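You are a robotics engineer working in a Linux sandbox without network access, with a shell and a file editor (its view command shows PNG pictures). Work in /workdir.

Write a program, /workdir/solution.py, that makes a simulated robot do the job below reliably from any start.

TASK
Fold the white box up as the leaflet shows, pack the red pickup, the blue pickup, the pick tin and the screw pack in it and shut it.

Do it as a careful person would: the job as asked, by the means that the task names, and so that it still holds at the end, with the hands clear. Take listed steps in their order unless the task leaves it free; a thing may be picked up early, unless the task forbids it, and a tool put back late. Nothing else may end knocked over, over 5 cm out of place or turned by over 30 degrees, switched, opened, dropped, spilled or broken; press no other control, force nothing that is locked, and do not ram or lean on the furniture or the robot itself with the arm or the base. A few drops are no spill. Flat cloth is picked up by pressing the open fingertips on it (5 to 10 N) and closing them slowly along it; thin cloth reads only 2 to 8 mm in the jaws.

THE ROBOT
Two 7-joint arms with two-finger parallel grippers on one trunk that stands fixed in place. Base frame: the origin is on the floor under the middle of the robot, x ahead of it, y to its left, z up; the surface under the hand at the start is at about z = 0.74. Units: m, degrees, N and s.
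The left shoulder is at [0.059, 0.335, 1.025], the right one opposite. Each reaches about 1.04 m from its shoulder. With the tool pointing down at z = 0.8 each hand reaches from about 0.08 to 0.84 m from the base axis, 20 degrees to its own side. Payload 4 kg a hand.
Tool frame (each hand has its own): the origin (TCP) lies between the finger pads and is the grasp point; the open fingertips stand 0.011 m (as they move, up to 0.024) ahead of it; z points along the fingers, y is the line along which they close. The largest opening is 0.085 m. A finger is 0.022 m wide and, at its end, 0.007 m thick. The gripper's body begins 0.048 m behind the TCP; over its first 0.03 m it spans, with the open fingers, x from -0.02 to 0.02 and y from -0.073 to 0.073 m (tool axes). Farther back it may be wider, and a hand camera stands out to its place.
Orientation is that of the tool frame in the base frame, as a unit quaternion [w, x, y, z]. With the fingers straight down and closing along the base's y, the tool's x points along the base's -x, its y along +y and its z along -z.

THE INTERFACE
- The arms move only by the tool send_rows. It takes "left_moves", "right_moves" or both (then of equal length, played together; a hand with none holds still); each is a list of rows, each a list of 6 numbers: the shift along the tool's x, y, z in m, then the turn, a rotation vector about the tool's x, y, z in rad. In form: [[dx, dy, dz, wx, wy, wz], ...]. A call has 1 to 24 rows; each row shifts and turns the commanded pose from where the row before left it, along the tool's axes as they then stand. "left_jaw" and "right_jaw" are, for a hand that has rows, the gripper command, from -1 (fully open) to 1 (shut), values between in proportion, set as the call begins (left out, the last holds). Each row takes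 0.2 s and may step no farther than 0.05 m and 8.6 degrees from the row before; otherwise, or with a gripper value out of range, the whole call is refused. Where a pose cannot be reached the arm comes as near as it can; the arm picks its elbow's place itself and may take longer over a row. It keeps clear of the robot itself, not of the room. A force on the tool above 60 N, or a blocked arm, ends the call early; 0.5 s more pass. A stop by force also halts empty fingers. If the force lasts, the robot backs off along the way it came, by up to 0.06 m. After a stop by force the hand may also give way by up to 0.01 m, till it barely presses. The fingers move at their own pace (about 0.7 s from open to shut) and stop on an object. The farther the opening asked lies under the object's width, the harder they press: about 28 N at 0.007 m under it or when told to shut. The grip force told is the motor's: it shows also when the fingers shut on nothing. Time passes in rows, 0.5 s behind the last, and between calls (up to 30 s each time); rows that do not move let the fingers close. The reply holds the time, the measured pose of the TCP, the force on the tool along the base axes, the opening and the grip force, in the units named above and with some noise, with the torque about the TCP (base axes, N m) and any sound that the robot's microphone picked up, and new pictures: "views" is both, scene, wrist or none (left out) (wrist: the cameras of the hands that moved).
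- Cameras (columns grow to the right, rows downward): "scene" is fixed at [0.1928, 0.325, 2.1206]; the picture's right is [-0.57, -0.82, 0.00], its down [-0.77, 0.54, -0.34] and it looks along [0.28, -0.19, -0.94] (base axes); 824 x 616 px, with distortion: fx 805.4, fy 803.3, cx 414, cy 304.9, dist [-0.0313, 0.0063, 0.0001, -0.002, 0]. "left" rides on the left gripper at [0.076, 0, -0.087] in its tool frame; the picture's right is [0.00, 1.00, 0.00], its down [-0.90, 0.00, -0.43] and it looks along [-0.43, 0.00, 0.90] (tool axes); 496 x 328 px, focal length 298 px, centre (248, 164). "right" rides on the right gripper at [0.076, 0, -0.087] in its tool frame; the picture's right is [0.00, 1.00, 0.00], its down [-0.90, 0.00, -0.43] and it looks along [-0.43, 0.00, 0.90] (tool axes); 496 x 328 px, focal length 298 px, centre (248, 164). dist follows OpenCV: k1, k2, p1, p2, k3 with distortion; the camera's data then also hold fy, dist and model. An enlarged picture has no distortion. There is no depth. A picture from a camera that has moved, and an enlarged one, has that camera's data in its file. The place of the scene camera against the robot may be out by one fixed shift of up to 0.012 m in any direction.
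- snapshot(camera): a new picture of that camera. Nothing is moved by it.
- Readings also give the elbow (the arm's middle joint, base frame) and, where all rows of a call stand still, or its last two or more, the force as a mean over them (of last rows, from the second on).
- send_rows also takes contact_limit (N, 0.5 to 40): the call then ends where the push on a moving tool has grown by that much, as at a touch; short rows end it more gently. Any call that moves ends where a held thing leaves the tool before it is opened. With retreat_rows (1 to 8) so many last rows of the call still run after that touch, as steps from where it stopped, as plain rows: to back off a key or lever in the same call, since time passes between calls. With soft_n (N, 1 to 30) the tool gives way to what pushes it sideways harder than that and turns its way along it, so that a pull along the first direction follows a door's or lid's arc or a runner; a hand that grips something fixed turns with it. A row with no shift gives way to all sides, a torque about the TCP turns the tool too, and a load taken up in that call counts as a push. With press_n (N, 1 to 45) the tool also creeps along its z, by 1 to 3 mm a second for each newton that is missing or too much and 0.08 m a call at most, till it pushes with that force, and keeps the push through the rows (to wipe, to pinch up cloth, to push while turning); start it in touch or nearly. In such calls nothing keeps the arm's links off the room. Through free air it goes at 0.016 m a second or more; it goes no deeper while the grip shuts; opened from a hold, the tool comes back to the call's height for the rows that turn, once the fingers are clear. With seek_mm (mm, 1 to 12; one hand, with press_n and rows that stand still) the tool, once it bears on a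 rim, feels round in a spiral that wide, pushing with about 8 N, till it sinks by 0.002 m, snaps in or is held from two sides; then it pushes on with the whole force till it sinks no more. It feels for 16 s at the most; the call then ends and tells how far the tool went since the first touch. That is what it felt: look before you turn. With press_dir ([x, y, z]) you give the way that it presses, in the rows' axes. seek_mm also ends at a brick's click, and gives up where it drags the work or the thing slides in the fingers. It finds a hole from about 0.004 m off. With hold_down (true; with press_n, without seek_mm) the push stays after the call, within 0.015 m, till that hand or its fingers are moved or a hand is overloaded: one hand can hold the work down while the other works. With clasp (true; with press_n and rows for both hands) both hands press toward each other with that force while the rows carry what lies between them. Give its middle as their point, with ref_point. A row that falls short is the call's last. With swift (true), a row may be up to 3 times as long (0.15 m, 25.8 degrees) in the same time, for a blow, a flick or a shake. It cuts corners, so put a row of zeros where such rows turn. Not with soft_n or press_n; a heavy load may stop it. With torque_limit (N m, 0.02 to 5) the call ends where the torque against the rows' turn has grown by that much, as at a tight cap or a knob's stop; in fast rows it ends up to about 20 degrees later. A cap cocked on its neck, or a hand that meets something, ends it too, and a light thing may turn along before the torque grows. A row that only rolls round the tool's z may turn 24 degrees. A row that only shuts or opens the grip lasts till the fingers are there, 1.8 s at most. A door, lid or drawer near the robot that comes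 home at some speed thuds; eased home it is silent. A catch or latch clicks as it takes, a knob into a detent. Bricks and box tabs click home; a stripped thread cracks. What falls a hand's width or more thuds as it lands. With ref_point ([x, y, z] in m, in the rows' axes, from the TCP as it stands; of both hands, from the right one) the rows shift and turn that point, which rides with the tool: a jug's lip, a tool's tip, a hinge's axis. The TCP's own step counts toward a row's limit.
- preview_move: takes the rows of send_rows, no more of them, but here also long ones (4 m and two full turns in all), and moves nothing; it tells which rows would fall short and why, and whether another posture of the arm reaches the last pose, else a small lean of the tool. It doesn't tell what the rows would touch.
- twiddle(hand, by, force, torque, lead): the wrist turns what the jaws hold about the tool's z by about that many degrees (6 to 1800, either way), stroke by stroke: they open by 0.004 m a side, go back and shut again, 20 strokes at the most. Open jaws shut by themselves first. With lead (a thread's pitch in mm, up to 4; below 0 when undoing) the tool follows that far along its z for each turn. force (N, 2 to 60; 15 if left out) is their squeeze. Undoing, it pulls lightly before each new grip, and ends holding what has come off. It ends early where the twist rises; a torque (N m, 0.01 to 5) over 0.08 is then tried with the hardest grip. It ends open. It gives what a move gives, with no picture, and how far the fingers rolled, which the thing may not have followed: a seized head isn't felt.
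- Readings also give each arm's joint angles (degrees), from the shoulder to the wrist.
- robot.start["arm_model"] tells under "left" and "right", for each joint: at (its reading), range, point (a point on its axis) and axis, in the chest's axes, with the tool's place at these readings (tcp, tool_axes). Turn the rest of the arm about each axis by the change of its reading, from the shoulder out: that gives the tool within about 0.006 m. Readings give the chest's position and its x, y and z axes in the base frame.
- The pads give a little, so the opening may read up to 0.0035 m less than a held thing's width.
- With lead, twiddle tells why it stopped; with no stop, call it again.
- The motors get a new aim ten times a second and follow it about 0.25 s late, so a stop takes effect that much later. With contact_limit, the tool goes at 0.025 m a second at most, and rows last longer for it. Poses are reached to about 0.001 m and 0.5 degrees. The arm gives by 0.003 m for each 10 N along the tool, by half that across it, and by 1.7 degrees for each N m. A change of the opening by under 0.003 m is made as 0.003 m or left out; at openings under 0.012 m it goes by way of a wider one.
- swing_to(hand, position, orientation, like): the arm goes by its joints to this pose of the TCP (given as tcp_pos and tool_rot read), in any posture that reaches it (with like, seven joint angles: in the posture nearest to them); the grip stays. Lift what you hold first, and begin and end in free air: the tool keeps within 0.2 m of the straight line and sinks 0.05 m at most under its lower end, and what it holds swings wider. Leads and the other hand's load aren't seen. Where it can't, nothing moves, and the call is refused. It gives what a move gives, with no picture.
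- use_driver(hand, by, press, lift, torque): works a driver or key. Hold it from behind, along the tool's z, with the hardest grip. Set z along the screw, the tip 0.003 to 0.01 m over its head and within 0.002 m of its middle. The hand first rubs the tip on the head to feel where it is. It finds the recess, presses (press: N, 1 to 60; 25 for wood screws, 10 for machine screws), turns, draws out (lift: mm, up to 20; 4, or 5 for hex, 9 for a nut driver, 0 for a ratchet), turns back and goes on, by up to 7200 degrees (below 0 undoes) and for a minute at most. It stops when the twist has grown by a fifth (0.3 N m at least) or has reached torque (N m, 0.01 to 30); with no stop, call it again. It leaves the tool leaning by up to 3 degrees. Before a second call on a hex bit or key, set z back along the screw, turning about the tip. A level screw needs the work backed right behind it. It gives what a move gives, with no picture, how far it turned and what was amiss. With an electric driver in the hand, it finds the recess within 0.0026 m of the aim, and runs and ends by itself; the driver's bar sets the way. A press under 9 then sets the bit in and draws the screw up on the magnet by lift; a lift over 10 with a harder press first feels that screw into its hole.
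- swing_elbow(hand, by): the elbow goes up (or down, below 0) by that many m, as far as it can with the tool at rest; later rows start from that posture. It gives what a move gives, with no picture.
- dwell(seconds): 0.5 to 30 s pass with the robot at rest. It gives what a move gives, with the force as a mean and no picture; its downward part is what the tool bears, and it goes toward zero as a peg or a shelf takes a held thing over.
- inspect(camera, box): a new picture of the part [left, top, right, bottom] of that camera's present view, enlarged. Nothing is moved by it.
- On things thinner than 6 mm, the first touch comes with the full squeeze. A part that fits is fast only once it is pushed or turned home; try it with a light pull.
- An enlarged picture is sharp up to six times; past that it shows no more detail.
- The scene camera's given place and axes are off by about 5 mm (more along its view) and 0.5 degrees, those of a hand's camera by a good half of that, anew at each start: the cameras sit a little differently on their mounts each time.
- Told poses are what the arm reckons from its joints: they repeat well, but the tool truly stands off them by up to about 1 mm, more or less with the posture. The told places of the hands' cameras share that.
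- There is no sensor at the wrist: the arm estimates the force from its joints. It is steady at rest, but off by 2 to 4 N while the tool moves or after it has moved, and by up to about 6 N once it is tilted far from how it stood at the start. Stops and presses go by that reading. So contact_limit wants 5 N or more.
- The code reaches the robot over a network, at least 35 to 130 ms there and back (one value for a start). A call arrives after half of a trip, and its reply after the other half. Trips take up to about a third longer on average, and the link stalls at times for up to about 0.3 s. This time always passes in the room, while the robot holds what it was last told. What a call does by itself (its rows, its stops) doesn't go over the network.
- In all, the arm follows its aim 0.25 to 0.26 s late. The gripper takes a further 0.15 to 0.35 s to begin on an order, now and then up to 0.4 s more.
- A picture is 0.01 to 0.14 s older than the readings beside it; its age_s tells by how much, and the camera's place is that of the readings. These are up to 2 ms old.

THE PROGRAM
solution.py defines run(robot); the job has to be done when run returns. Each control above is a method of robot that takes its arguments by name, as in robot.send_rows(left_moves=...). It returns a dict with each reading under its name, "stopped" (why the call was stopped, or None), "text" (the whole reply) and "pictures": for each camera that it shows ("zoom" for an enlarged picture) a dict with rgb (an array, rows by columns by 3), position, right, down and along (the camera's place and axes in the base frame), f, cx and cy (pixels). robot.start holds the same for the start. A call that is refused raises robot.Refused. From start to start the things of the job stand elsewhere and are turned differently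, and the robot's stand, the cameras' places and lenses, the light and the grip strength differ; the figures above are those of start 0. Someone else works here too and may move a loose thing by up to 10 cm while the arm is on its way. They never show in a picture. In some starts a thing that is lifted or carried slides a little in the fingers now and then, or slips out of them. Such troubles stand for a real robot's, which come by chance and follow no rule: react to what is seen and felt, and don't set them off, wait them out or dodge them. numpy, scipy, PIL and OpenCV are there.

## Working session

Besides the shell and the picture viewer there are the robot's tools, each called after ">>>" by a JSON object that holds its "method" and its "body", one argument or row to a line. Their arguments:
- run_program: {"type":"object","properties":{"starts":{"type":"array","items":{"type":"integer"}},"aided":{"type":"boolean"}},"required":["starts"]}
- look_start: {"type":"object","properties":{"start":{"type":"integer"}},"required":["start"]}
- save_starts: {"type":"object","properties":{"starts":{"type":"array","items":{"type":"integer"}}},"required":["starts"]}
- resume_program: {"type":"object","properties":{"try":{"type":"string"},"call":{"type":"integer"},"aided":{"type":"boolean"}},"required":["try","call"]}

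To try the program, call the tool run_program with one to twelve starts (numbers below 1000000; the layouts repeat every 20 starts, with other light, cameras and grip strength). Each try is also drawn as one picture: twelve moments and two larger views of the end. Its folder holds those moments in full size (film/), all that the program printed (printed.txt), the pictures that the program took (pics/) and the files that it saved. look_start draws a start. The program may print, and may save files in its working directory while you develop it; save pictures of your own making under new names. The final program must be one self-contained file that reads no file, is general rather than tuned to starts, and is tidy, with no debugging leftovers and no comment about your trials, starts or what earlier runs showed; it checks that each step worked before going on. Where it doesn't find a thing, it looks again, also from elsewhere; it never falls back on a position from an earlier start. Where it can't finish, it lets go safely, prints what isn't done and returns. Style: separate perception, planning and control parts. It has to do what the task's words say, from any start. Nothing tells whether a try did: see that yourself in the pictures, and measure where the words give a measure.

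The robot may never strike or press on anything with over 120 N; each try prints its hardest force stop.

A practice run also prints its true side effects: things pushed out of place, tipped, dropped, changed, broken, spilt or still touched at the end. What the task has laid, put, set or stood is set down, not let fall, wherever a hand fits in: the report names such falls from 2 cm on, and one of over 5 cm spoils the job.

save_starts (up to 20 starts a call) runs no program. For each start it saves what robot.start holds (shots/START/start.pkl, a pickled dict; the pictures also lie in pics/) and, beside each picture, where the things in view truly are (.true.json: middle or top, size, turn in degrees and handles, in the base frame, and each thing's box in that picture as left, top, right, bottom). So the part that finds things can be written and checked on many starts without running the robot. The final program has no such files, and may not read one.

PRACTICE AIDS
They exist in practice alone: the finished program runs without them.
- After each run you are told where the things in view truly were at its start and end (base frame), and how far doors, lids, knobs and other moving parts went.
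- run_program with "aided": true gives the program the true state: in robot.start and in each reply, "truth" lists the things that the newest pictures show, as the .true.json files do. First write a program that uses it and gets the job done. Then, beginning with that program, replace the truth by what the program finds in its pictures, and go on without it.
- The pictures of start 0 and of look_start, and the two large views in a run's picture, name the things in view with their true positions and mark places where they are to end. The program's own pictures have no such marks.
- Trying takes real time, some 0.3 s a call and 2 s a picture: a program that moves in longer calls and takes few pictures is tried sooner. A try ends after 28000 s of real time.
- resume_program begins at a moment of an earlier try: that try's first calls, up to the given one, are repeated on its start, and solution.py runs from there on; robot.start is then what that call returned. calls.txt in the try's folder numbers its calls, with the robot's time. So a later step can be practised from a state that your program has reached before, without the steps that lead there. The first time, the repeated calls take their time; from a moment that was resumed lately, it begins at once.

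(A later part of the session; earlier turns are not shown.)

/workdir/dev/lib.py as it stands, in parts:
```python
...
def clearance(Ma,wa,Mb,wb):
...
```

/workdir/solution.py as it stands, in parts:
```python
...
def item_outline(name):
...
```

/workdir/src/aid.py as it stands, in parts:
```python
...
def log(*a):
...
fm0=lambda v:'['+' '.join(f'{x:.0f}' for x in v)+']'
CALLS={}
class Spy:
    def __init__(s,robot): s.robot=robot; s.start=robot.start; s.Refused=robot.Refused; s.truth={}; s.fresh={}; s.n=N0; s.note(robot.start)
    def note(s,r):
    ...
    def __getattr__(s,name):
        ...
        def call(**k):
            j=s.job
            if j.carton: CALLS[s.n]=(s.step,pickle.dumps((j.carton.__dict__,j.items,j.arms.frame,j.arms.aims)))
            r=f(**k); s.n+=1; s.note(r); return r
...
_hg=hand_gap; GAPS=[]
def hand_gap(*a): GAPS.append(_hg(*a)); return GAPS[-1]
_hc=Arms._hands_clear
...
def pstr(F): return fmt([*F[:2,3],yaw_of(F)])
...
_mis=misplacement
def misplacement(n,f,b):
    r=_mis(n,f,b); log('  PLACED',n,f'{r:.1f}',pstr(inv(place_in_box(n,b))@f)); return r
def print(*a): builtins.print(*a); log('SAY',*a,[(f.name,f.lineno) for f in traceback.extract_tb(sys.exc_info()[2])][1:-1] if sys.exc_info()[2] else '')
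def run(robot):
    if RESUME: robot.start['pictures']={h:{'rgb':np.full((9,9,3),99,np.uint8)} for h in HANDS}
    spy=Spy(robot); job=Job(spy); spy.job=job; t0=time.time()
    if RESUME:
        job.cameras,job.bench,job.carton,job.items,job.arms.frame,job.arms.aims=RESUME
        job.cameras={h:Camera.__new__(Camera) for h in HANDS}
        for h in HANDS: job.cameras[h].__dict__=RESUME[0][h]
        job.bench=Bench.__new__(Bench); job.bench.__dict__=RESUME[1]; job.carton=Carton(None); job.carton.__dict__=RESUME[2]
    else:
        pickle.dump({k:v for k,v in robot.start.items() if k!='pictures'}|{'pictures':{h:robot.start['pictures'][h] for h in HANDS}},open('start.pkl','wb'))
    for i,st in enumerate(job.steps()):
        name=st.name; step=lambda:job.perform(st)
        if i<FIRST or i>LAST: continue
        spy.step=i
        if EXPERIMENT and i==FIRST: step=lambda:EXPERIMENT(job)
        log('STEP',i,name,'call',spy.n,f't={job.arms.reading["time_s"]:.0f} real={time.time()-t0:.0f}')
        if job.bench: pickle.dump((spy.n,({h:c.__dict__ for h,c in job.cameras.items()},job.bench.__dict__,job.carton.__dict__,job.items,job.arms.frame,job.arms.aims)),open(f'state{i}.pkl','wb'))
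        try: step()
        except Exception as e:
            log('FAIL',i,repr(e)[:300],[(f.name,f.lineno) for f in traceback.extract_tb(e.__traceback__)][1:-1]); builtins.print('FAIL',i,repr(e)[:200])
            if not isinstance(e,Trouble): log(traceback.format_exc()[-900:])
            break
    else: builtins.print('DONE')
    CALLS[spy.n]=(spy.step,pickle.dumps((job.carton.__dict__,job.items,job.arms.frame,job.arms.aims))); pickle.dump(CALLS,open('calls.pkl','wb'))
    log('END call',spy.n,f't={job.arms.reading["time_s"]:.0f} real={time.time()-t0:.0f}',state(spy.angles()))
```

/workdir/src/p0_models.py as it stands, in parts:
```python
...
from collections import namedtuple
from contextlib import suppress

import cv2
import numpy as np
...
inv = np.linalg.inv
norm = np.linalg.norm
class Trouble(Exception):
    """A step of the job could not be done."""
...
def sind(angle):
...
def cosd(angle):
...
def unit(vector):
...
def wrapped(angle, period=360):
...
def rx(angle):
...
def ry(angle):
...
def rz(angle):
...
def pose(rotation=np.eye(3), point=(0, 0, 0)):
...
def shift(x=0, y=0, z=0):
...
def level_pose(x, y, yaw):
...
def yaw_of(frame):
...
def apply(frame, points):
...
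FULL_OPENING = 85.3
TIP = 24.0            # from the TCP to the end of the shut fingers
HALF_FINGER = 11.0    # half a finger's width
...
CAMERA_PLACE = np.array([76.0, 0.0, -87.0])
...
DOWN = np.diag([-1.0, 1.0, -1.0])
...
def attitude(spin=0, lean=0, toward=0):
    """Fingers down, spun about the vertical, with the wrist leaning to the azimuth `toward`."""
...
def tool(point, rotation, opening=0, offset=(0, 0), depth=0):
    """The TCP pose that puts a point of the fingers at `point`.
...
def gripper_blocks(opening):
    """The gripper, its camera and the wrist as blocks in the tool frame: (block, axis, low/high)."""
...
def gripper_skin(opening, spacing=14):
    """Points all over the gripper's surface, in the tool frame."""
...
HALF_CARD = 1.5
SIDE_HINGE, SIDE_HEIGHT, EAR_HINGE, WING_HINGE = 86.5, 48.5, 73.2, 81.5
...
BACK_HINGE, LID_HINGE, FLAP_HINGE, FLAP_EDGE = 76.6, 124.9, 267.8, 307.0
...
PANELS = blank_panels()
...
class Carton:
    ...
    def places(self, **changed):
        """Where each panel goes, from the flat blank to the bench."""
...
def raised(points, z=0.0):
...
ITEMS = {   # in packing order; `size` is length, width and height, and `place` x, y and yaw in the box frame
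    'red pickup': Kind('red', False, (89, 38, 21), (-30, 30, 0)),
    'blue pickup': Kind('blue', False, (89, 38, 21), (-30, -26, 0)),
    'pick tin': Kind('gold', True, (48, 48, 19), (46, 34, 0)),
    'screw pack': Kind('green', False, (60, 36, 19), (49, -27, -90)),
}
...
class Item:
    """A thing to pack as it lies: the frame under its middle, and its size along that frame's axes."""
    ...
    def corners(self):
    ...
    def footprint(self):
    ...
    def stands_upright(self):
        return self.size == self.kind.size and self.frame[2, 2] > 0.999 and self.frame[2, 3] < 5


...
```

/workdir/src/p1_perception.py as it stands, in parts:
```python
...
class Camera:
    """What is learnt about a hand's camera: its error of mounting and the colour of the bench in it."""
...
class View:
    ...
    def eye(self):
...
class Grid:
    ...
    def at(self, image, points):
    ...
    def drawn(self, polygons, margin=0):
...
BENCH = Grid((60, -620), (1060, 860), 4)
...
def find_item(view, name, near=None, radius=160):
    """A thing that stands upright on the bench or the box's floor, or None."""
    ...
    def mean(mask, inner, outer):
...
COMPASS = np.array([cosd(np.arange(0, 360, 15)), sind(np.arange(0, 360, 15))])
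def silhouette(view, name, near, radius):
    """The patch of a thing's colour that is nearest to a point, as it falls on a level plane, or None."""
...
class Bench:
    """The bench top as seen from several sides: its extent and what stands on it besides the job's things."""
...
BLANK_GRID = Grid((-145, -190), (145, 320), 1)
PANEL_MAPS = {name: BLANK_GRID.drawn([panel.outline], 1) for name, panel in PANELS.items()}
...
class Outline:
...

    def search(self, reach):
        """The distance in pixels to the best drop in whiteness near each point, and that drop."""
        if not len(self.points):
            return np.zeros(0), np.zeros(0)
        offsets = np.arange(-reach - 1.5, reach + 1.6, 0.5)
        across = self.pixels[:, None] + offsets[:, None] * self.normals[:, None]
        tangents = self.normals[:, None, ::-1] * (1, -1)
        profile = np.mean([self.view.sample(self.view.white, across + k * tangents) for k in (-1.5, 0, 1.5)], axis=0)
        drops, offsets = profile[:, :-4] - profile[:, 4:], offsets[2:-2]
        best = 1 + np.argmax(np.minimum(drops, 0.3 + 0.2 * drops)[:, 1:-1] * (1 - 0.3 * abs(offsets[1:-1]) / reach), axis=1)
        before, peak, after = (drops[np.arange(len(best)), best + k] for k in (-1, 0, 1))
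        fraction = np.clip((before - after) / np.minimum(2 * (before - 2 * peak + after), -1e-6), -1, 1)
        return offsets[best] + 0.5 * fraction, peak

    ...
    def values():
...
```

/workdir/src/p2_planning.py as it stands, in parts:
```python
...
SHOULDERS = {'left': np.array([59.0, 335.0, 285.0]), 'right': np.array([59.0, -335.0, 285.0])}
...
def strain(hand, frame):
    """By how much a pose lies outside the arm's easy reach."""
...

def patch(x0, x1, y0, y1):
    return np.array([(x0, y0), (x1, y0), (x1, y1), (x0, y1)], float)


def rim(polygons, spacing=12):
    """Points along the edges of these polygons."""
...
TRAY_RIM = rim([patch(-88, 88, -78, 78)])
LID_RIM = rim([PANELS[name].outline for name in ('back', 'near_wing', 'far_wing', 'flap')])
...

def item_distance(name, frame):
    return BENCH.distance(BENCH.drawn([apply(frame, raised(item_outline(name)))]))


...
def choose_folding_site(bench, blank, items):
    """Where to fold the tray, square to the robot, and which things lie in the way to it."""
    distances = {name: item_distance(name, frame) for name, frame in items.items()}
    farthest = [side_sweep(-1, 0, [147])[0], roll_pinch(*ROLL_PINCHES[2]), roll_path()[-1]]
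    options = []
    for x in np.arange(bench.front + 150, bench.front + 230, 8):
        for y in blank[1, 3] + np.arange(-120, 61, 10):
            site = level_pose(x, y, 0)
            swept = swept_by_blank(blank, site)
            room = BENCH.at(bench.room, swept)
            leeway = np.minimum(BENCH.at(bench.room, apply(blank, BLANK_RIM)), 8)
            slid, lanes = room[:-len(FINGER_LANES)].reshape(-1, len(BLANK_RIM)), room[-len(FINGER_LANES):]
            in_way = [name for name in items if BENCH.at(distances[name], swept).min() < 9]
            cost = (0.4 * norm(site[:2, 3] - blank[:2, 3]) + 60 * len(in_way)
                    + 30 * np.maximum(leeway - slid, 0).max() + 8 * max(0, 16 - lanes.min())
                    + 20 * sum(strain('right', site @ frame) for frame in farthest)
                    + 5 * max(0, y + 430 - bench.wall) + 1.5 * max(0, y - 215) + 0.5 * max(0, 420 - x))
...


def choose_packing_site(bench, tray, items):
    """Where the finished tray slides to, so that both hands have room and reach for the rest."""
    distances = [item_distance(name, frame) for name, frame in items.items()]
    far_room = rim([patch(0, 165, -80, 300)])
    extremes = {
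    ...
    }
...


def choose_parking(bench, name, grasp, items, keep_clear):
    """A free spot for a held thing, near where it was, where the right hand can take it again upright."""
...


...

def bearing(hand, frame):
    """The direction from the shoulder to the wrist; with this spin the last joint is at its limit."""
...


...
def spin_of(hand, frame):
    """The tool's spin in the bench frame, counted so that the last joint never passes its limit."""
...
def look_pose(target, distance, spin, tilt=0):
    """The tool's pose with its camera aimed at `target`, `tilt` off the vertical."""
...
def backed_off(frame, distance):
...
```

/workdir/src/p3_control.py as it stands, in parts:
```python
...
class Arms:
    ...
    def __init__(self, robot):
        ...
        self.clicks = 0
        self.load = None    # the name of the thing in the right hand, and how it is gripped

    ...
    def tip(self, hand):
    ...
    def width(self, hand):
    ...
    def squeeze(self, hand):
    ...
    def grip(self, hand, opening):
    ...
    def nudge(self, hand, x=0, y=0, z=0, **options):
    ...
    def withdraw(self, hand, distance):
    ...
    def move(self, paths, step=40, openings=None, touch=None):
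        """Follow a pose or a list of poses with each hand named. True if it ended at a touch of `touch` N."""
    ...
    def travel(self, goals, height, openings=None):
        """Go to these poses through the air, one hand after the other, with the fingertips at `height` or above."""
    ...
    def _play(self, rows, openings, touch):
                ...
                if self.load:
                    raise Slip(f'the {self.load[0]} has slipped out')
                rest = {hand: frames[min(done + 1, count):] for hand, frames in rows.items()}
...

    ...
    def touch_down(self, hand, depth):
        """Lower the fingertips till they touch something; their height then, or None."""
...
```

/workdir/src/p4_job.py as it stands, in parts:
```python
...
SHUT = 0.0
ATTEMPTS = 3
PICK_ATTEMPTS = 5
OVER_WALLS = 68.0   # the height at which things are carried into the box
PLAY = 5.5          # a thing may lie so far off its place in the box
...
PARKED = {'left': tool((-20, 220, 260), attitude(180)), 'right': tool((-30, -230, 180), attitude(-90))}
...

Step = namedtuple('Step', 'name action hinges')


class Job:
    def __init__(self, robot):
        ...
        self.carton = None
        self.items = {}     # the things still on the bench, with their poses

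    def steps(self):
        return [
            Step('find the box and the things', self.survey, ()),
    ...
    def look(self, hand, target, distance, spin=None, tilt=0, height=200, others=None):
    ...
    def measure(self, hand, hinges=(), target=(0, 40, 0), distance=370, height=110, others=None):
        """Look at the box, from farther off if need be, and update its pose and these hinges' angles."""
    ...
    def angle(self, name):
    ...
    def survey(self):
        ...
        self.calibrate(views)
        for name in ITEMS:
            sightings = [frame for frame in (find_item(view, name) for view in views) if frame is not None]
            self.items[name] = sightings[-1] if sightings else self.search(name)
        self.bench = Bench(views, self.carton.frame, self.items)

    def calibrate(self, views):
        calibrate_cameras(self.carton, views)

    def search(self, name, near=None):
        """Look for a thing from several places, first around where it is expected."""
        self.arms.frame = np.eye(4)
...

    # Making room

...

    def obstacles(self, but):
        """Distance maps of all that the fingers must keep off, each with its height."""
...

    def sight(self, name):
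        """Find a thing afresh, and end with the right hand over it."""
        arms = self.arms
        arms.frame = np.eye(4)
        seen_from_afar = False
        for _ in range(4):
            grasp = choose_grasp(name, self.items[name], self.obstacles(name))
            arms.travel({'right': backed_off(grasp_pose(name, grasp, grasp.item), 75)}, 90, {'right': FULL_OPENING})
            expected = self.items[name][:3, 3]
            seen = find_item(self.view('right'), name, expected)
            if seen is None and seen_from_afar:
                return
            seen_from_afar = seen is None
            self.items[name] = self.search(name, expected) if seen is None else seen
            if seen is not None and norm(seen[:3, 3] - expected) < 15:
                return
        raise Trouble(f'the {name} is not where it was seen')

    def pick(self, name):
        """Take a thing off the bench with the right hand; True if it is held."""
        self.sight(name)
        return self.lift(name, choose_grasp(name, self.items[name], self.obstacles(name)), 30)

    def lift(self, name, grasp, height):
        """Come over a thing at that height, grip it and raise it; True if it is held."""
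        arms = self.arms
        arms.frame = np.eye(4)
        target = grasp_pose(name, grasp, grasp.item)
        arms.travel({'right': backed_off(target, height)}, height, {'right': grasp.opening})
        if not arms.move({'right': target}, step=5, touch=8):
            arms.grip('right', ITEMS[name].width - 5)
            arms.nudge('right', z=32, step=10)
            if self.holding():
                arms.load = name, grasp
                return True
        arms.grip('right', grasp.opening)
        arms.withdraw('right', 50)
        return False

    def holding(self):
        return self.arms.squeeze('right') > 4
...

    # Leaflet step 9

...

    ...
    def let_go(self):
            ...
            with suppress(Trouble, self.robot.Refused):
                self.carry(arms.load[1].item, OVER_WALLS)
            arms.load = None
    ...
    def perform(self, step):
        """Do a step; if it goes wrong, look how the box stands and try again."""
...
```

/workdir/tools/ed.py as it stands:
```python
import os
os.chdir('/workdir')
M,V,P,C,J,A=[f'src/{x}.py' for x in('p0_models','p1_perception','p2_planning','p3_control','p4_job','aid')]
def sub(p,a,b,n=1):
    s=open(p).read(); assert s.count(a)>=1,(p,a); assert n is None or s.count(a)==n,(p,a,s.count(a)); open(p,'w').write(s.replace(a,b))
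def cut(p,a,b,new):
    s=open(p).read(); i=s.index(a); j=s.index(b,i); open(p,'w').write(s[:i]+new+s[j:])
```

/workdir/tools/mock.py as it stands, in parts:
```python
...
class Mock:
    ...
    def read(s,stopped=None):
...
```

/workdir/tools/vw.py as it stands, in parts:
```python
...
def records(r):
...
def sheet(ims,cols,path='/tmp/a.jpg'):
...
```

```bash
cd /workdir; cat > /tmp/e1.py <<'EOF'
exec(open('/workdir/tools/ed.py').read())
# ---- planning
cut(P,'def hand_gap(','def patch(','''def clearance(points, blocks):
    """The least distance from the points to the blocks; below 0 a point lies inside."""
    outside = np.maximum(blocks[:, :, 0] - points[:, None], points[:, None] - blocks[:, :, 1])
    return np.where(outside.max(2) > 0, norm(np.maximum(outside, 0), axis=2), outside.max(2)).min(initial=50)


def hand_gap(first, first_opening, second, second_opening):
    """The least distance between the two grippers, up to 50."""
    if norm(apply(first, (0, 0, -160)) - apply(second, (0, 0, -160))) > 420:
        return 50.0
    return min(clearance(apply(inv(second) @ first, gripper_skin(first_opening)), gripper_blocks(second_opening)),
               clearance(apply(inv(first) @ second, gripper_skin(second_opening)), gripper_blocks(first_opening)))


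''')
sub(P,'''def item_distance(name, frame):
    return BENCH.distance(BENCH.drawn([apply(frame, raised(item_outline(name)))]))''','''def item_distance(item):
    return BENCH.distance(BENCH.drawn([item.footprint()]))''')
sub(P,"{name: item_distance(name, frame) for name, frame in items.items()}","{name: item_distance(item) for name, item in items.items()}")
sub(P,"[item_distance(name, frame) for name, frame in items.items()]","[item_distance(item) for item in items.values()]")
cut(P,'def choose_parking(','def bearing(','''def choose_parking(bench, grasp, items, keep_clear):
    """A free spot for a held thing, near where it was, where the right hand can take it again upright."""
    item = grasp.item
    taken = BENCH.distance(BENCH.drawn(map(convex_outline, keep_clear)))
    room = np.min([bench.room, taken - 15, *(item_distance(other) for other in items.values() if other.name != item.name)], 0)
    outline, fingers = rim([item.outline()]), rim([patch(-14, 14, -item.width / 2 - 22, item.width / 2 + 22)])
    reach = norm(BENCH.points - SHOULDERS['right'][:2], axis=2)
    usable = (reach > 300) & (reach < 680) & (BENCH.points[..., 0] > bench.front + 50) & (room > 28)
    options = []
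    for spot in BENCH.points[::3, ::3][usable[::3, ::3]]:
        for swing in (0, -30, 30, -60, 60, -90, 90):
            frame = level_pose(*spot, yaw_of(item.frame) + swing)
            points, target = apply(frame, outline), holding_pose(grasp, frame)
            cost = (0.2 * norm(spot - item.middle[:2]) + 0.15 * abs(swing) + 8 * max(0, 22 - BENCH.at(room, points).min())
                    + 8 * max(0, 12 - BENCH.at(room, apply(frame, fingers)).min())
                    + 2 * max(0, 70 - BENCH.at(bench.headroom, points).min())
                    + 10 * strain('right', shift(z=40) @ target) + wrist_cost(target))
            options.append((cost, frame))
    if not options:
        raise Trouble(f'there is no free spot for the {item.name}')
    return min(options, key=lambda option: option[0])[1]


PANEL_POINTS = {name: np.r_[raised(BLANK_GRID.points[::9, ::9][PANEL_MAPS[name][::9, ::9]]), rim([panel.outline], 8)]
                + (0, 0, HALF_CARD) for name, panel in PANELS.items()}


class Obstacles:
    """What the right hand must keep off as it goes for one thing: the box, the other things and the bench's clutter."""

    def __init__(self, bench, carton, others):
        self.bench = bench
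        points = [apply(place, PANEL_POINTS[name]) for name, place in carton.places().items()]
        points += [apply(item.frame, rim([item.outline(), item.outline() / 2], 8) + (0, 0, item.height)) for item in others]
        points = np.concatenate(points)
        self.points = points[points[:, 2] > 8]
        self.columns = np.concatenate([self.points * (1, 1, share) for share in (1, 0.7, 0.4)])

    def gap(self, frame, opening):
        """The distance from the gripper, with the space between its fingers, to the box and the other things."""
        blocks = gripper_blocks(opening)
        blocks[0, 1, 0] = blocks[1, 1, 0]
        return clearance(apply(inv(frame), self.columns), blocks)

    def room(self, frame, opening):
        """The same, for all obstacles; those that are known exactly count as a little farther off."""
        skin = apply(frame, gripper_skin(opening, 10))
        clutter = [BENCH.at(distance, skin[skin[:, 2] < height]).min(initial=50)
                   for distance, height in ((self.bench.room, 40), (self.bench.headroom, 280))]
        return min(*clutter, skin[:, 2].min() + 4, self.gap(frame, opening) + 4)

    def way_out(self, item, distance=24):
        """The shift that takes a thing best away from what is next to it."""
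        spine = apply(item.frame, np.outer(np.linspace(-0.5, 0.5, 5), (item.length - item.width, 0, 0)))[:, None, :2]
        near = self.points[self.points[:, 2] < 60, :2]
        return max(distance * COMPASS.T, key=lambda way: sum(
            norm(spine + share * way - near, axis=2).min(initial=100) for share in (0.3, 0.6, 1)))


def viewpoints(point, obstacles):
    """Three poses of the right hand that look at a point from sides as different as reach and room allow."""
    options = []
    for spin, tilt, distance in product(range(0, -181, -30), range(-24, 49, 12), (270, 340)):
        frame = look_pose(point, distance, spin, tilt)
        cost = 0.1 * distance + 2 * strain('right', frame) + wrist_cost(frame)
        cost += 3 * max(0, 25 - obstacles.room(frame, FULL_OPENING))
        options.append((cost, unit(apply(frame, CAMERA_PLACE) - point)[:2], frame))
    wishes = 0.42 * np.array([(cosd(azimuth), sind(azimuth)) for azimuth in (180, 60, -60)])
    return [min(options, key=lambda option: option[0] + 100 * norm(option[1] - wish))[2] for wish in wishes]


Grasp = namedtuple('Grasp', 'item pitch roll opening')
GRASP_HEIGHT = 6.0


def grasp_pose(grasp):
    rotation = ry(grasp.pitch) @ rx(grasp.roll) @ DOWN
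    lowest = HALF_FINGER * abs(rotation[2, 0]) + (grasp.opening / 2 + 7) * abs(rotation[2, 1])
    return grasp.item.frame @ tool((0, 0, GRASP_HEIGHT + lowest), rotation, grasp.item.width)


def holding_pose(grasp, frame):
    """The tool's pose with the held thing at `frame`. Once gripped, the thing lies square between the pads."""
    return grasp_pose(grasp._replace(item=grasp.item.at(frame), roll=0))


def choose_grasp(item, obstacles):
    """How the right hand takes a thing across its width. The tool is square to it unless reach or room forbid."""
    turns = range(0, 360, 30) if item.kind.round else (0, 180)
    options = []
    for spin, pitch, roll, play in product(turns, range(-48, 49, 12), range(-12, 13, 6), (22, 12, 8)):
        grasp = Grasp(item.at(item.frame @ pose(rz(spin))), pitch, roll, item.width + play)
        target = grasp_pose(grasp)
        options.append((40 * bool(pitch or roll) + abs(pitch) + 5 * abs(roll) + 20 * strain('right', shift(z=35) @ target)
                        + 1.5 * (22 - play) + wrist_cost(target), grasp))
    best_cost, best = np.inf, None
    for cost, grasp in sorted(options, key=lambda option: option[0]):
        if cost < best_cost:
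            cost += 20 * max(0, 7 - obstacles.room(grasp_pose(grasp), grasp.opening))
        if cost < best_cost:
            best_cost, best = cost, grasp
    return best


def place_in_box(name, box):
    return box @ shift(z=2 * HALF_CARD) @ level_pose(*ITEMS[name].place)


def misplacement(item, box):
    """How far a thing stands out of its place in the box, to any side or upward."""
    here, there = (apply(inv(box), thing.corners()) for thing in (item, item.at(place_in_box(item.name, box))))
    return max(*(here.max(0) - there.max(0)), *(there.min(0) - here.min(0))[:2])


def lies_in_box(item, box):
    return (np.abs(apply(inv(box), item.corners())) < (SIDE_HINGE + 2, BACK_HINGE + 2, SIDE_HEIGHT)).all()


def wrist_cost(target):
    """How much to avoid a pose because it winds the right wrist up."""
    spin = spin_of('right', target)
    return 5 * max(0, 35 - abs(wrapped(spin - bearing('right', target)))) + 0.03 * abs(wrapped(spin + 60))


''')
sub(M,'from contextlib import suppress\n','from contextlib import suppress\nfrom itertools import product\n')
# ---- control
sub(C,"self.load = None    # the name of the thing in the right hand, and how it is gripped","self.load = None    # the grasp of the thing in the right hand")
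sub(C,"{self.load[0]}","{self.load.item.name}")
# ---- job
sub(J,"PICK_ATTEMPTS = 5\nOVER_WALLS = 68.0   # the height at which things are carried into the box","PICK_ATTEMPTS = 8\nOVER_BENCH = 40.0   # the height at which things are carried while the box is flat\nOVER_WALLS = 68.0   # and once its walls stand")
sub(J,"\n\nStep = namedtuple","""
SEARCH_STATIONS = tuple(((x, y, 0), 420, -40, tilt) for x, y, tilt in (
    (480, -120, 10), (700, -120, 30), (380, -250, 0), (540, 60, 25), (650, -300, 30)))

Step = namedtuple""")
sub(J,"        self.items = {}     # the things still on the bench, with their poses\n","""        self.items = {}
        self.disturbed = set()  # the things that have fallen or been pushed, and may lie any way up
        self.packed = set()
""")
cut(J,"        for name in ITEMS:\n            sightings","    def calibrate(",'''        for name in ITEMS:
            sightings = [item for item in (find_item(view, name) for view in views) if item is not None]
            if sightings:
                self.items[name] = sightings[-1]
        self.bench = Bench(views, self.carton.frame, self.items.values())
        for name in ITEMS.keys() - self.items.keys():
            self.locate(name)
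            self.bench = Bench(views, self.carton.frame, self.items.values())

''')
cut(J,"    def search(self","    # Making room",'''    def obstacles(self, name):
        return Obstacles(self.bench, self.carton, [item for item in self.items.values() if item.name != name])

    def whereabouts(self, name):
        """Where to look for a thing: where it last was, and then wherever its colour shows on the bench."""
        if name in self.items:
            yield self.items[name].middle
        for station in SEARCH_STATIONS:
            outline = silhouette(self.look('right', *station), name, np.array(station[0]), 330)
            if outline is not None:
                yield outline.mean(0)

    def locate(self, name):
        """Find a thing that may lie any way up, by looking at it from three sides."""
        self.arms.frame = np.eye(4)
        obstacles = self.obstacles(name)
        for point in self.whereabouts(name):
            views = []
            for side in range(3):
                self.arms.travel({'right': viewpoints(raised(point[:2], 15), obstacles)[side]}, 170, {'right': FULL_OPENING})
                views.append(self.view('right'))
                outline = silhouette(views[-1], name, point, 160)
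                point = point if outline is None else outline.mean(0)
            item = fit_item(views, name, point)
            if item is not None:
                self.items[name] = item
                self.disturbed.discard(name)
                return
        raise Trouble(f'the {name} is not to be seen')

''')
cut(J,"    def obstacles(self, but):","    # Leaflet step 9",'''    def sight(self, name):
        """Find a thing afresh; one look from close above does if it stands as it stood."""
        arms = self.arms
        for _ in range(3):
            item = self.items[name]
            if name in self.disturbed or not item.stands_upright():
                break
            arms.frame = np.eye(4)
            over = backed_off(grasp_pose(choose_grasp(item, self.obstacles(name))), 75)
            arms.travel({'right': over}, 90, {'right': FULL_OPENING})
            seen = find_item(self.view('right'), name, item.middle)
            if seen is None:
                break
            self.items[name] = seen
            if norm(seen.middle - item.middle) < 15:
                return
        if name in self.disturbed and self.walls_stand():
            self.measure('right', (), (0, -10, 0), 300)
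        self.locate(name)

    def walls_stand(self):
        return self.angle('front') > 45

    def pick(self, name):
        """Find a thing, grip it with the right hand and raise it; True if it is held."""
        arms = self.arms
        self.sight(name)
        item, obstacles = self.items[name], self.obstacles(name)
        grasp = choose_grasp(item, obstacles)
        target = grasp_pose(grasp)
        self.disturbed.add(name)
        if obstacles.gap(target, grasp.opening) < -2:
            self.draw_clear(item, obstacles.way_out(item))
            return False
        arms.travel({'right': backed_off(target, 30)}, OVER_WALLS + 10, {'right': grasp.opening})
        if not arms.move({'right': target}, step=5, touch=8):
            arms.grip('right', item.width - 5)
            arms.nudge('right', z=32, step=10)
            if self.holding():
                arms.load = grasp
                return True
        arms.grip('right', grasp.opening)
        arms.withdraw('right', 50)
        return False

    def draw_clear(self, item, way):
        """Press on a thing that leaves no room for a finger beside it, and slide it."""
        arms = self.arms
        above = tool(apply(item.frame, (0, 0, item.height)) + (0, 0, 12), attitude(-90))
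        arms.travel({'right': above}, OVER_WALLS + 10, {'right': SHUT})
        if arms.touch_down('right', 26) is not None:
            arms.nudge('right', *way, step=3, touch=20)
        arms.nudge('right', z=70, step=20)

    def holding(self):
        return self.arms.squeeze('right') > 4

    def carry(self, target):
        """Take the held thing to `target` and set it down; True if it got there."""
        arms = self.arms
        item, place = arms.load.item, holding_pose(arms.load, target)
        height = OVER_WALLS if self.walls_stand() else OVER_BENCH
        dangle = item.frame[2, 3] - item.corners()[:, 2].min()
        with suppress(Slip):
            arms.travel({'right': shift(z=height - target[2, 3]) @ place}, height + dangle)
            if self.holding():
                arms.move({'right': shift(z=25) @ place}, step=15)
                arms.move({'right': place}, step=5, touch=7)
                if self.holding():
                    self.disturbed.discard(item.name)
        arms.load = None
        self.items[item.name] = item.at(shift(*arms.tip('right') - apply(place, (0, 0, TIP))) @ target)
        arms.grip('right', item.width + 6)
        arms.nudge('right', z=max(20, 95 - arms.tip('right')[2]), step=20)
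        return item.name not in self.disturbed

    def put_aside(self, name, keep_clear):
        for _ in range(PICK_ATTEMPTS):
            if self.pick(name) and self.carry(choose_parking(self.bench, self.arms.load, self.items, keep_clear)):
                return
        raise Trouble(f'the {name} cannot be moved aside')

    def pack(self):
        self.measure('left', ('back',), (0, 100, 0), 430, height=230, others={'right': PARKED['right']})
        self.arms.travel({'left': PARKED['left']}, 250)
        for name in ITEMS:
            for attempt in range(PICK_ATTEMPTS):
                if name not in self.packed and self.pick(name):
                    self.stow(name, PLAY + attempt)
            if name in self.disturbed:
                self.sight(name)
            if not lies_in_box(self.items[name], self.carton.frame):
                raise Trouble(f'the {name} is not in the box')

    def stow(self, name, play):
        """Set the held thing in its place; with a slanted grip, set it where it can be taken square."""
        grasp, box = self.arms.load, self.carton.frame
        if grasp.pitch or grasp.roll:
            self.carry(choose_parking(self.bench, grasp, self.items, [apply(box, np.r_[TRAY_RIM * 1.3, LID_RIM])]))
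        elif self.carry(place_in_box(name, box)):
            self.look_into_box(name)
            if misplacement(self.items[name], self.carton.frame) < play:
                self.packed.add(name)

    def look_into_box(self, name):
        """Find the box again, and the thing that has just been set down in it."""
        self.arms.frame = self.carton.frame
        for target in ((0, -10, 0), (-50, 30, 0), (60, -60, 0)):
            view = self.measure('right', (), target, 300)
            if not self.items[name].stands_upright():
                break
            seen = find_item(view, name, self.carton.frame[:3, 3], 100)
            if seen is not None:
                self.items[name] = seen
                return
        self.locate(name)

''')
sub(J,"self.carry(arms.load[1].item, OVER_WALLS)","self.carry(arms.load.item.frame)")
sub(M,"self.frame[2, 3] < 5","self.frame[2, 3] < 9")
# ---- aid
sub(A,"j.carton.__dict__,j.items,","j.carton.__dict__,plain(j.items),")
sub(A,"job.carton.__dict__,job.items,","job.carton.__dict__,plain(job.items),",2)
sub(A,"CALLS={}\n","CALLS={}\nplain=lambda d:{n:(i.frame,i.size) for n,i in d.items()}\n")
sub(A,"        job.cameras={h:Camera.__new__","        job.items={n:Item(n,*v) if isinstance(v,tuple) else Item(n,v) for n,v in job.items.items()}\n        job.cameras={h:Camera.__new__")
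cut(A,"def misplacement(","def print(",'''def misplacement(i,b):
    r=_mis(i,b); log('  PLACED',i.name,f'{r:.1f}',pstr(inv(place_in_box(i.name,b))@i.frame)); return r
def istr(i): return 'NONE' if i is None else f'{fm0(i.middle)} yaw{yaw_of(i.frame):.0f} up{fm0(100*i.frame[:3,2])} {i.size}'
_fi=fit_item
def fit_item(views,name,near):
    i=_fi(views,name,near); t=views[-1].truth.get(name)
    log('  LOCATE',views[0].tag,name,istr(i),*(['TRUE',fm0(np.array(t['centre'])*1000-(0,0,740)),t.get('yaw'),t.get('tilt',''),fm0(np.array(t['size'])*1000)] if t else [])); return i
_pick=Job.pick; _cg=choose_grasp; LASTG=[]
def choose_grasp(i,o):
    g=_cg(i,o); LASTG[:]=[f'pitch{g.pitch} roll{g.roll} open{g.opening} yaw{yaw_of(g.item.frame):.0f} room{o.room(grasp_pose(g),g.opening):.1f} gap{o.gap(grasp_pose(g),g.opening):.1f}']; return g
def pick(s,name):
    r=_pick(s,name); log('  PICK',name,r,*LASTG); return r
Job.pick=pick
''')
EOF
python3 /tmp/e1.py && ./mk && cat tools/mock.py; python3 - <<'EOF'
exec(open('/workdir/tools/vw.py').read())
R=records('069.42')
for r in R[-8:]: print(r['tag'], r['truth'].get('blue pickup'))
EOF
```

```text
"""dry run: kinematic robot, pictures faked from the start's scene picture; prints reach / hand gap problems"""
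import sys,pickle,json,os,numpy as np,cv2
sys.path.insert(0,'/workdir/tools'); from rect import proj
os.chdir('/tmp'); G={}; exec(open('/workdir/solution.py').read(),G); globals().update({k:v for k,v in G.items() if k not in('__name__','print')})
class Mock:
    class Refused(Exception): pass
    def __init__(s,i):
        s.start=pickle.load(open(f'/workdir/shots/{i}/start.pkl','rb')); s.D={}; s.i=i
        for c in('scene','left','right'): s.D.update({t['name']:t for t in json.load(open(f'/workdir/shots/{i}/pics/000_{c}.true.json'))['things']})
        s.P={h:tool_pose(s.start,h) for h in HANDS}; s.w={h:85.3 for h in HANDS}; s.t=0; s.q={h:s.start[h+'_joint angles'] for h in HANDS}; s.bad={}; s.rows=0; s.gap={}
    def read(s,stopped=None):
        r=dict(stopped=stopped,text='heard: click, click',time_s=s.t)
        for h in HANDS:
            q=Rotation.from_matrix(s.P[h][:3,:3]).as_quat()
            r.update({h+'_tool_rot':[q[3],*q[:3]],h+'_tcp_pos':(s.P[h][:3,3]+(0,0,740))/1000,h+'_width':max(s.w[h],3)/1000,h+'_wrist_force':np.array([0,0,20.]),h+'_finger_force':10,h+'_joint angles':s.q[h],h+'_elbow':[0]*3})
        return r
    def dwell(s,seconds): s.t+=seconds; return s.read()
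    def send_rows(s,**k):
        n=len(k.get('left_moves') or k['right_moves']); assert n<=24; s.t+=.2*n+.5; s.rows+=n
        for i in range(n):
            for h in HANDS:
                if h+'_jaw' in k: s.w[h]=(1-k[h+'_jaw'])*42.65
                if h+'_moves' in k:
                    r=np.array(k[h+'_moves'][i]); assert norm(r[:3])<=.05 and norm(r[3:])<=np.radians(8.6),r
                    s.P[h]=s.P[h]@pose(Rotation.from_rotvec(r[3:]).as_matrix(),r[:3]*1000); d=stretch(h,s.P[h])
                    if not 255<d<725: key=caller()+h[0]; s.bad[key]=round(d) if key not in s.bad or abs(d-490)>abs(s.bad[key]-490) else s.bad[key]
        g=hand_gap(s.P['left'],s.w['left'],s.P['right'],s.w['right'])
        if g<10: s.gap[caller()]=round(g)
        return s.read()
    def swing_to(s,hand,position,orientation,like):
        s.P[hand]=tool_pose({hand+'_tool_rot':orientation,hand+'_tcp_pos':position},hand); s.q[hand]=like; s.t+=2
        w,r=difference(ArmModel(s.start,hand).tool_at(np.array(like)),s.P[hand])
        if norm(w)>2 or norm(r)>.01 or abs(like[2])>20: s.bad[caller()+'swing']=np.round(like)
        return s.read()
    def snapshot(s,camera): return {'pictures':{camera:s.start['pictures'][camera]}}
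def fake(m):
    if os.path.exists(f'/workdir/dev/map{m.i}.pkl'):
        blank,items,d=pickle.load(open(f'/workdir/dev/map{m.i}.pkl','rb')); bench=Bench.__new__(Bench); bench.__dict__=d; return blank,items,bench
    b=m.D['white box']; blank=level_pose(b['centre'][0]*1e3,b['centre'][1]*1e3,b['yaw'])
    items={n:level_pose(m.D[n]['centre'][0]*1e3,m.D[n]['centre'][1]*1e3,m.D[n]['yaw']) for n in ITEMS}
    bench=Bench.__new__(Bench); x,y=BENCH.points[...,0],BENCH.points[...,1]
    bench.front,bench.wall=fr,wl=[(345,710),(285,750),(345,645),(345,575),(245,530),(395,750),(195,630),(345,700),(360,685),(305,680),(295,630),(400,630),(300,585),(300,695),(335,680),(355,710),(305,535),(345,645),(220,620),(240,680)][m.i]
    tall=BENCH.drawn([patch(fr+385,fr+580,wl-650,wl-230)])|(y>wl); small=[patch(fr+155,fr+315,wl-1100,wl-905)]
    bench.room=BENCH.distance(tall|BENCH.drawn(small)); bench.headroom=BENCH.distance(tall)
    return blank,items,bench
for i in map(int,sys.argv[1:]):
    m=Mock(i); blank,items,bench=fake(m); J=[]; out=[]
    G['log']=lambda *a:out.append(' '.join(map(str,a))) if a[0] in('  PLAN','FAIL','  GAP','SAY') or 'Trace' in str(a[0]) else None
    Job.view=lambda s,h:(J.append(s),None)[1]; Job.fit=lambda *a:True; Job.calibrate=lambda *a:None
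    G['shows_in_box']=lambda *a:True; G['misplacement']=lambda *a:0; G['find_blank']=lambda v:blank; G['find_item']=lambda v,n,near=None,r=0:(J[0].items.get(n,items[n])).copy(); B0=G['Bench']; G['Bench']=lambda *a:bench
    G['builtins']=type('B',(),{'print':staticmethod(lambda *a,**k:None)})
    G['run'](m); G['Bench']=B0
    print(i,f't={m.t:.0f}',re.sub(r'\.\d|_site|front .*?wall \d+','',' ; '.join(o.replace('  PLAN choose_','') for o in out)),m.bad,m.gap if i==int(sys.argv[1]) else '')
393_sight {'name': 'blue pickup', 'centre': [0.518, -0.105, 0.759], 'size': [0.089, 0.038, 0.021], 'yaw': 118.0, 'tilt': 90, 'foot_top_z': [0.74, 0.778]}
396_search {'name': 'blue pickup', 'centre': [0.518, -0.105, 0.759], 'size': [0.089, 0.038, 0.021], 'yaw': 118.0, 'tilt': 90, 'foot_top_z': [0.74, 0.778]}
399_search {'name': 'blue pickup', 'centre': [0.518, -0.105, 0.759], 'size': [0.089, 0.038, 0.021], 'yaw': 118.0, 'tilt': 90, 'foot_top_z': [0.74, 0.778]}
402_search {'name': 'blue pickup', 'centre': [0.518, -0.105, 0.759], 'size': [0.089, 0.038, 0.021], 'yaw': 118.0, 'tilt': 90, 'foot_top_z': [0.74, 0.778]}
405_search {'name': 'blue pickup', 'centre': [0.518, -0.105, 0.759], 'size': [0.089, 0.038, 0.021], 'yaw': 118.0, 'tilt': 90, 'foot_top_z': [0.74, 0.778]}
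408_search {'name': 'blue pickup', 'centre': [0.518, -0.105, 0.759], 'size': [0.089, 0.038, 0.021], 'yaw': 118.0, 'tilt': 90, 'foot_top_z': [0.74, 0.778]}
411_search {'name': 'blue pickup', 'centre': [0.518, -0.105, 0.759], 'size': [0.089, 0.038, 0.021], 'yaw': 118.0, 'tilt': 90, 'foot_top_z': [0.74, 0.778]}
414_search {'name': 'blue pickup', 'centre': [0.518, -0.105, 0.759], 'size': [0.089, 0.038, 0.021], 'yaw': 118.0, 'tilt': 90, 'foot_top_z': [0.74, 0.778]}
```

```bash
cd /workdir; cat > dev/drop_base.py <<'EOF'
def experiment(self):
    real=Job.carry
    def carry(s,target):
        a=s.arms; g=a.load; n=g.item.name
        if not DROPS.get(n) or g.pitch or g.roll: return real(s,target)
        x,y,yaw,roll=DROPS[n].pop(0)
        place=holding_pose(g,s.carton.frame@level_pose(x,y,yaw)@pose(rx(roll)))
        a.travel({'right':shift(z=66+abs(roll)*.3)@place},68)
        a.load=None; log('  DROP',n,x,y,yaw,roll)
        a.grip('right',g.item.width+25)
        s.items[n]=g.item.at(s.carton.frame@level_pose(x,y,yaw)); a.nudge('right',z=30,step=20)
        return False
    Job.carry=carry
    self.perform(self.steps()[7])
EOF
(echo "DROPS={'red pickup':[(0,-88,-90,0),(0,-60,-90,0)],'blue pickup':[(0,-86,0,0),(-20,-64,0,0)],'pick tin':[(20,-80,0,0),(-20,10,0,0)],'screw pack':[(0,0,-60,0),(40,-66,-70,0)]}"; cat dev/drop_base.py) > dev/x1.py; ./mk from=069.41:7 exp=dev/x1.py last=7
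```

```text
resume 069_start41 call 267
```

>>> {"method": "resume_program", "body": {
  "try": "069_start41",
  "call": 267,
  "aided": true
}}

```text
start 41: the program ran to its end; ended at 831 s after 164 calls; force stops 0; side effects: red pickup was let fall 3 cm into its place; picture: runs/073_start41/film.png
truly, at the start (base frame, m): white box middle [0.449, 0.265, 0.741], turned 1.0 degrees; red pickup middle [0.398, -0.108, 0.75], turned 76.0 degrees; white box inside top [0.449, 0.267, 0.743], turned 1.0 degrees; blue pickup middle [0.393, 0.034, 0.75], turned 104.0 degrees; pick tin middle [0.692, -0.027, 0.749], turned 80.0 degrees; screw pack middle [0.517, -0.022, 0.749], turned 7.0 degrees; cream dome knob middle [0.53, -0.175, 0.749], turned 90.0 degrees; cream dome knob middle [0.6, -0.175, 0.749], turned 90.0 degrees; cream dome knob middle [0.46, -0.175, 0.749], turned 90.0 degrees; control pot middle [0.509, -0.239, 0.756], turned -102.0 degrees; control pot middle [0.579, -0.241, 0.756], turned -85.0 degrees; control pot middle [0.439, -0.241, 0.756], turned -82.0 degrees; jack socket middle [0.645, -0.24, 0.755], turned -96.0 degrees; white box back wall middle [0.447, 0.366, 0.741], turned to -0.0 degrees (shut 90.0, open 0.0); white box right side middle [0.56, 0.268, 0.741], turned to 0.0 degrees (shut 90.0, open 0.0); white box front wall middle [0.452, 0.164, 0.741], turned to -0.0 degrees (shut 90.0, open 0.0)
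truly, at the end (base frame, m): white box middle [0.468, 0.131, 0.741], turned 0.0 degrees; red pickup middle [0.481, 0.007, 0.784], turned -21.0 degrees; white box inside top [0.468, 0.133, 0.743], turned 0.0 degrees; blue pickup middle [0.49, -0.102, 0.75], turned 134.0 degrees; pick tin middle [0.692, -0.027, 0.749], turned 80.0 degrees; screw pack middle [0.52, -0.023, 0.749], turned 6.0 degrees; white box lid flap middle [0.467, 0.354, 0.88], turned to 60.0 degrees (shut 90.0, open 0.0); white box left lid wing middle [0.375, 0.294, 0.83], turned to 56.7 degrees (shut 90.0, open 0.0); white box lid middle [0.467, 0.302, 0.816], turned to 0.2 degrees (shut 90.0, open 0.0); white box right lid wing middle [0.56, 0.295, 0.83], turned to 56.0 degrees (shut 90.0, open 0.0); control pot middle [0.579, -0.241, 0.756], turned -85.0 degrees; control pot middle [0.509, -0.239, 0.756], turned -102.0 degrees; cream dome knob middle [0.53, -0.175, 0.749], turned 90.0 degrees; cream dome knob middle [0.6, -0.175, 0.749], turned 90.0 degrees; jack socket middle [0.645, -0.24, 0.755], turned -96.0 degrees; cream dome knob middle [0.46, -0.175, 0.749], turned 90.0 degrees
truly, parts that move: white box back wall turns from 90 (shut) to 0 (open) degrees: -0 at the start, -1.4 to 86.8 on the way, 38.4 at the end; white box right side turns from 90 (shut) to 0 (open) degrees: 0 at the start, 0 to 138.6 on the way, 88.7 at the end; white box front wall turns from 90 (shut) to 0 (open) degrees: -0 at the start, -0 to 90.5 on the way, 89.5 at the end; white box inner wall turns from 90 (shut) to 0 (open) degrees: 0 at the start, 0 to 110.8 on the way, 99.4 at the end; white box left side turns from 90 (shut) to 0 (open) degrees: 0 at the start, 0 to 135.4 on the way, 90 at the end;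 white box left front ear turns from 90 (shut) to 0 (open) degrees: -0 at the start, -2 to 132.1 on the way, 89.6 at the end; white box wall top turns from 90 (shut) to 0 (open) degrees: -0 at the start, -0 to 97.3 on the way, 79.6 at the end; white box left back ear turns from 90 (shut) to 0 (open) degrees: 0 at the start, -2 to 149.7 on the way, 86.9 at the end
Trouble while trying to pack the things: the right hand cannot follow its path.
Trouble while trying to pack the things: the red pickup is not to be seen.
Trouble while trying to pack the things: the red pickup is not to be seen.
FAIL 7 Trouble('the robot could not pack the things')
```

```bash
cd /workdir; ./ps last 'DROP|LOCATE|PICK|PLACED|SAY|FAIL|STOP|PLAN|draw' 200; python3 - <<'EOF'
exec(open('/workdir/tools/vw.py').read())
R=[r for r in records('073') if 'locate' in r['tag']]
print([r['tag'] for r in R])
sheet([r['picture']['rgb'] for r in R[:9]],3)
EOF
```

```text
 PICK red pickup True pitch0 roll0 open60 yaw-104 room13 gap21.6
 DROP red pickup 0 -88 -90 0
SAY Trouble while trying to pack the things: the right hand cannot follow its path. [('pack', 1935), ('pick', 2182), ('pick', 1874), ('sight', 1865), ('measure', 1537), ('look', 1531), ('travel', 1353
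 LOCATE 312_locate red pickup NONE TRUE [481 7 44] -21 90 [89 38 21]
 LOCATE 324_locate red pickup NONE TRUE [481 7 44] -21 90 [89 38 21]
 LOCATE 339_locate red pickup NONE TRUE [481 7 44] -21 90 [89 38 21]
 LOCATE 351_locate red pickup NONE TRUE [481 7 44] -21 90 [89 38 21]
SAY Trouble while trying to pack the things: the red pickup is not to be seen. [('pack', 1935), ('pick', 2182), ('pick', 1874), ('sight', 1866)]
 LOCATE 381_locate red pickup NONE TRUE [481 7 44] -21 90 [89 38 21]
 LOCATE 393_locate red pickup NONE TRUE [481 7 44] -21 90 [89 38 21]
 LOCATE 408_locate red pickup NONE TRUE [481 7 44] -21 90 [89 38 21]
 LOCATE 420_locate red pickup NONE TRUE [481 7 44] -21 90 [89 38 21]
SAY Trouble while trying to pack the things: the red pickup is not to be seen. [('pack', 1935), ('pick', 2182), ('pick', 1874), ('sight', 1866)]
FAIL 7 Trouble('the robot could not pack the things') [('<lambda>', 2200), ('experiment', 2226)]
['312_locate', '315_locate', '318_locate', '324_locate', '327_locate', '330_locate', '339_locate', '342_locate', '345_locate', '351_locate', '354_locate', '357_locate', '381_locate', '384_locate', '387_locate', '393_locate', '396_locate', '399_locate', '408_locate', '411_locate', '414_locate', '420_locate', '423_locate', '426_locate']
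```

View /tmp/a.jpg

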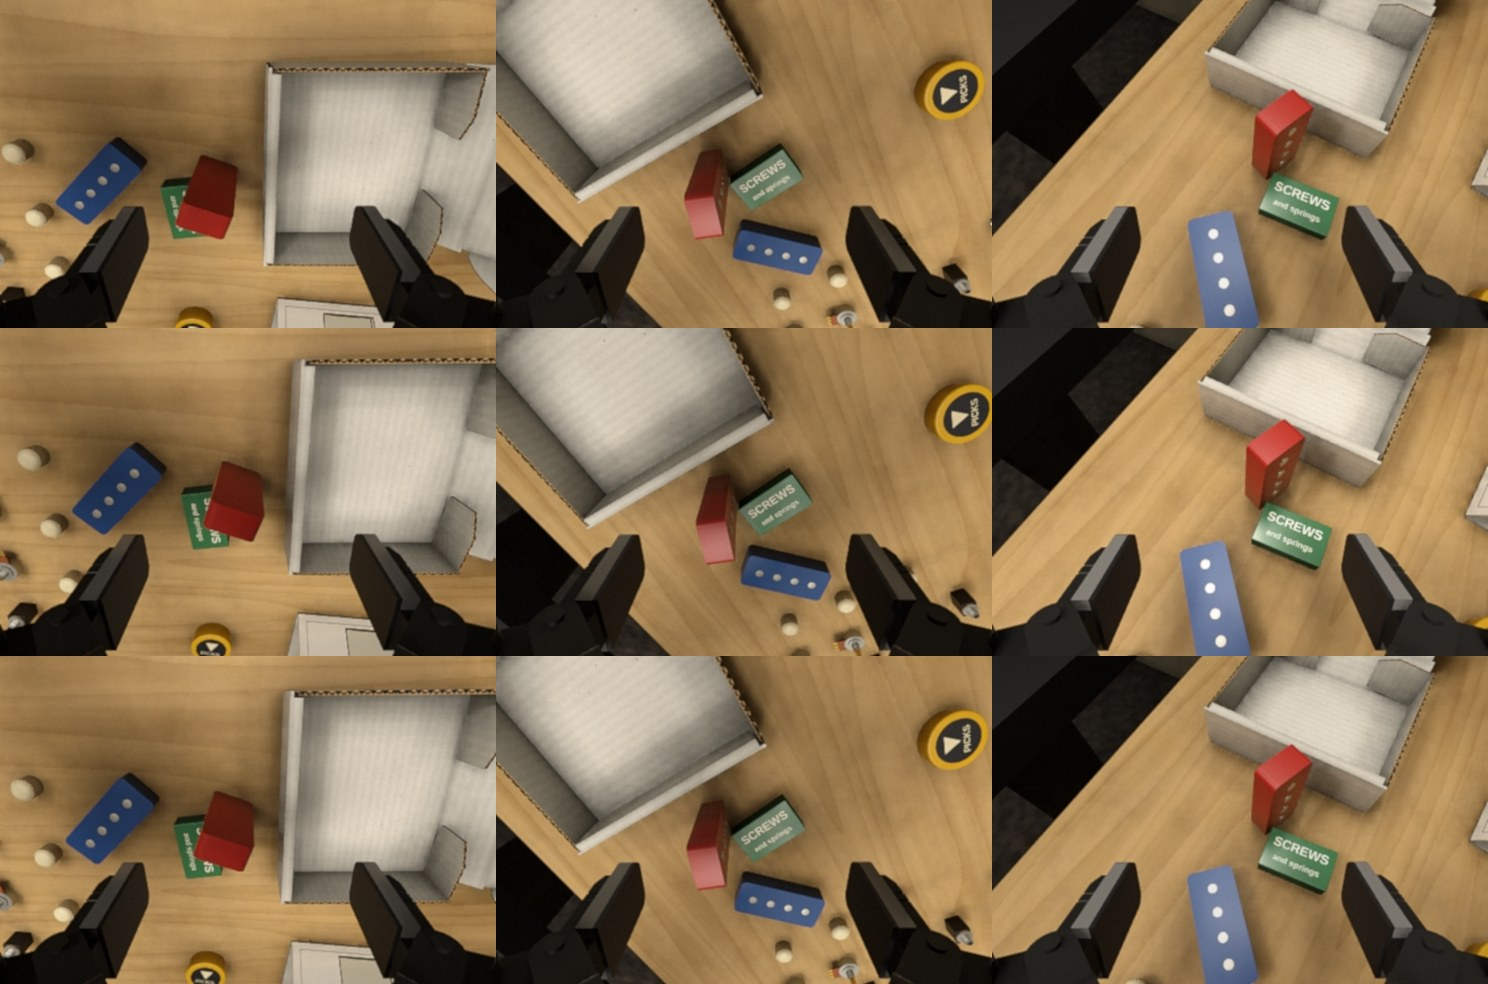

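```bash
cd /workdir; python3 - <<'EOF'
exec(open('/workdir/tools/ed.py').read())
sub(J,"""            self.measure('right', (), (0, -10, 0), 300)
        self.locate(name)

    def walls""","""            arms.frame = self.carton.frame
            self.measure('right', (), (0, -10, 0), 300)
        self.locate(name)

    def walls""")
EOF
cat > dev/collect_base.py <<'EOF'
def experiment(self):
    a=self.arms
    self.measure('left', ('back',), (0, 100, 0), 430, height=230, others={'right': PARKED['right']})
    a.travel({'left': PARKED['left']}, 250)
    box=self.carton.frame
    for n,(x,y,yaw,roll) in DROPS.items():
        if not self.pick(n): continue
        g=a.load
        place=holding_pose(g,box@level_pose(x,y,yaw)@pose(rx(roll)))
        a.travel({'right':shift(z=66+abs(roll)*.3)@place},100)
        a.load=None; log('  DROP',n,x,y,yaw,roll)
        a.grip('right',g.item.width+25); a.nudge('right',z=80,step=20)
        self.items[n]=g.item.at(box@level_pose(x,y,yaw))
    a.frame=box; self.measure('right', (), (0, -10, 0), 300); a.frame=np.eye(4)
    for n in DROPS:
        p=np.array(self.robot.truth[n]['centre'])*1000
        for f in viewpoints(raised(p[:2],15),self.obstacles(n)):
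            a.travel({'right':f},170,{'right':FULL_OPENING}); v=self.view('right')
        log('  SET',n,v.tag,self.robot.truth[n])
EOF
(echo "DROPS={'red pickup':(-30,-64,-90,0),'blue pickup':(30,20,-20,40),'pick tin':(50,-66,0,0),'screw pack':(30,10,-70,0)}"; cat dev/collect_base.py) > dev/x1.py; ./mk from=069.41:7 exp=dev/x1.py last=7
```

```text
resume 069_start41 call 267
```

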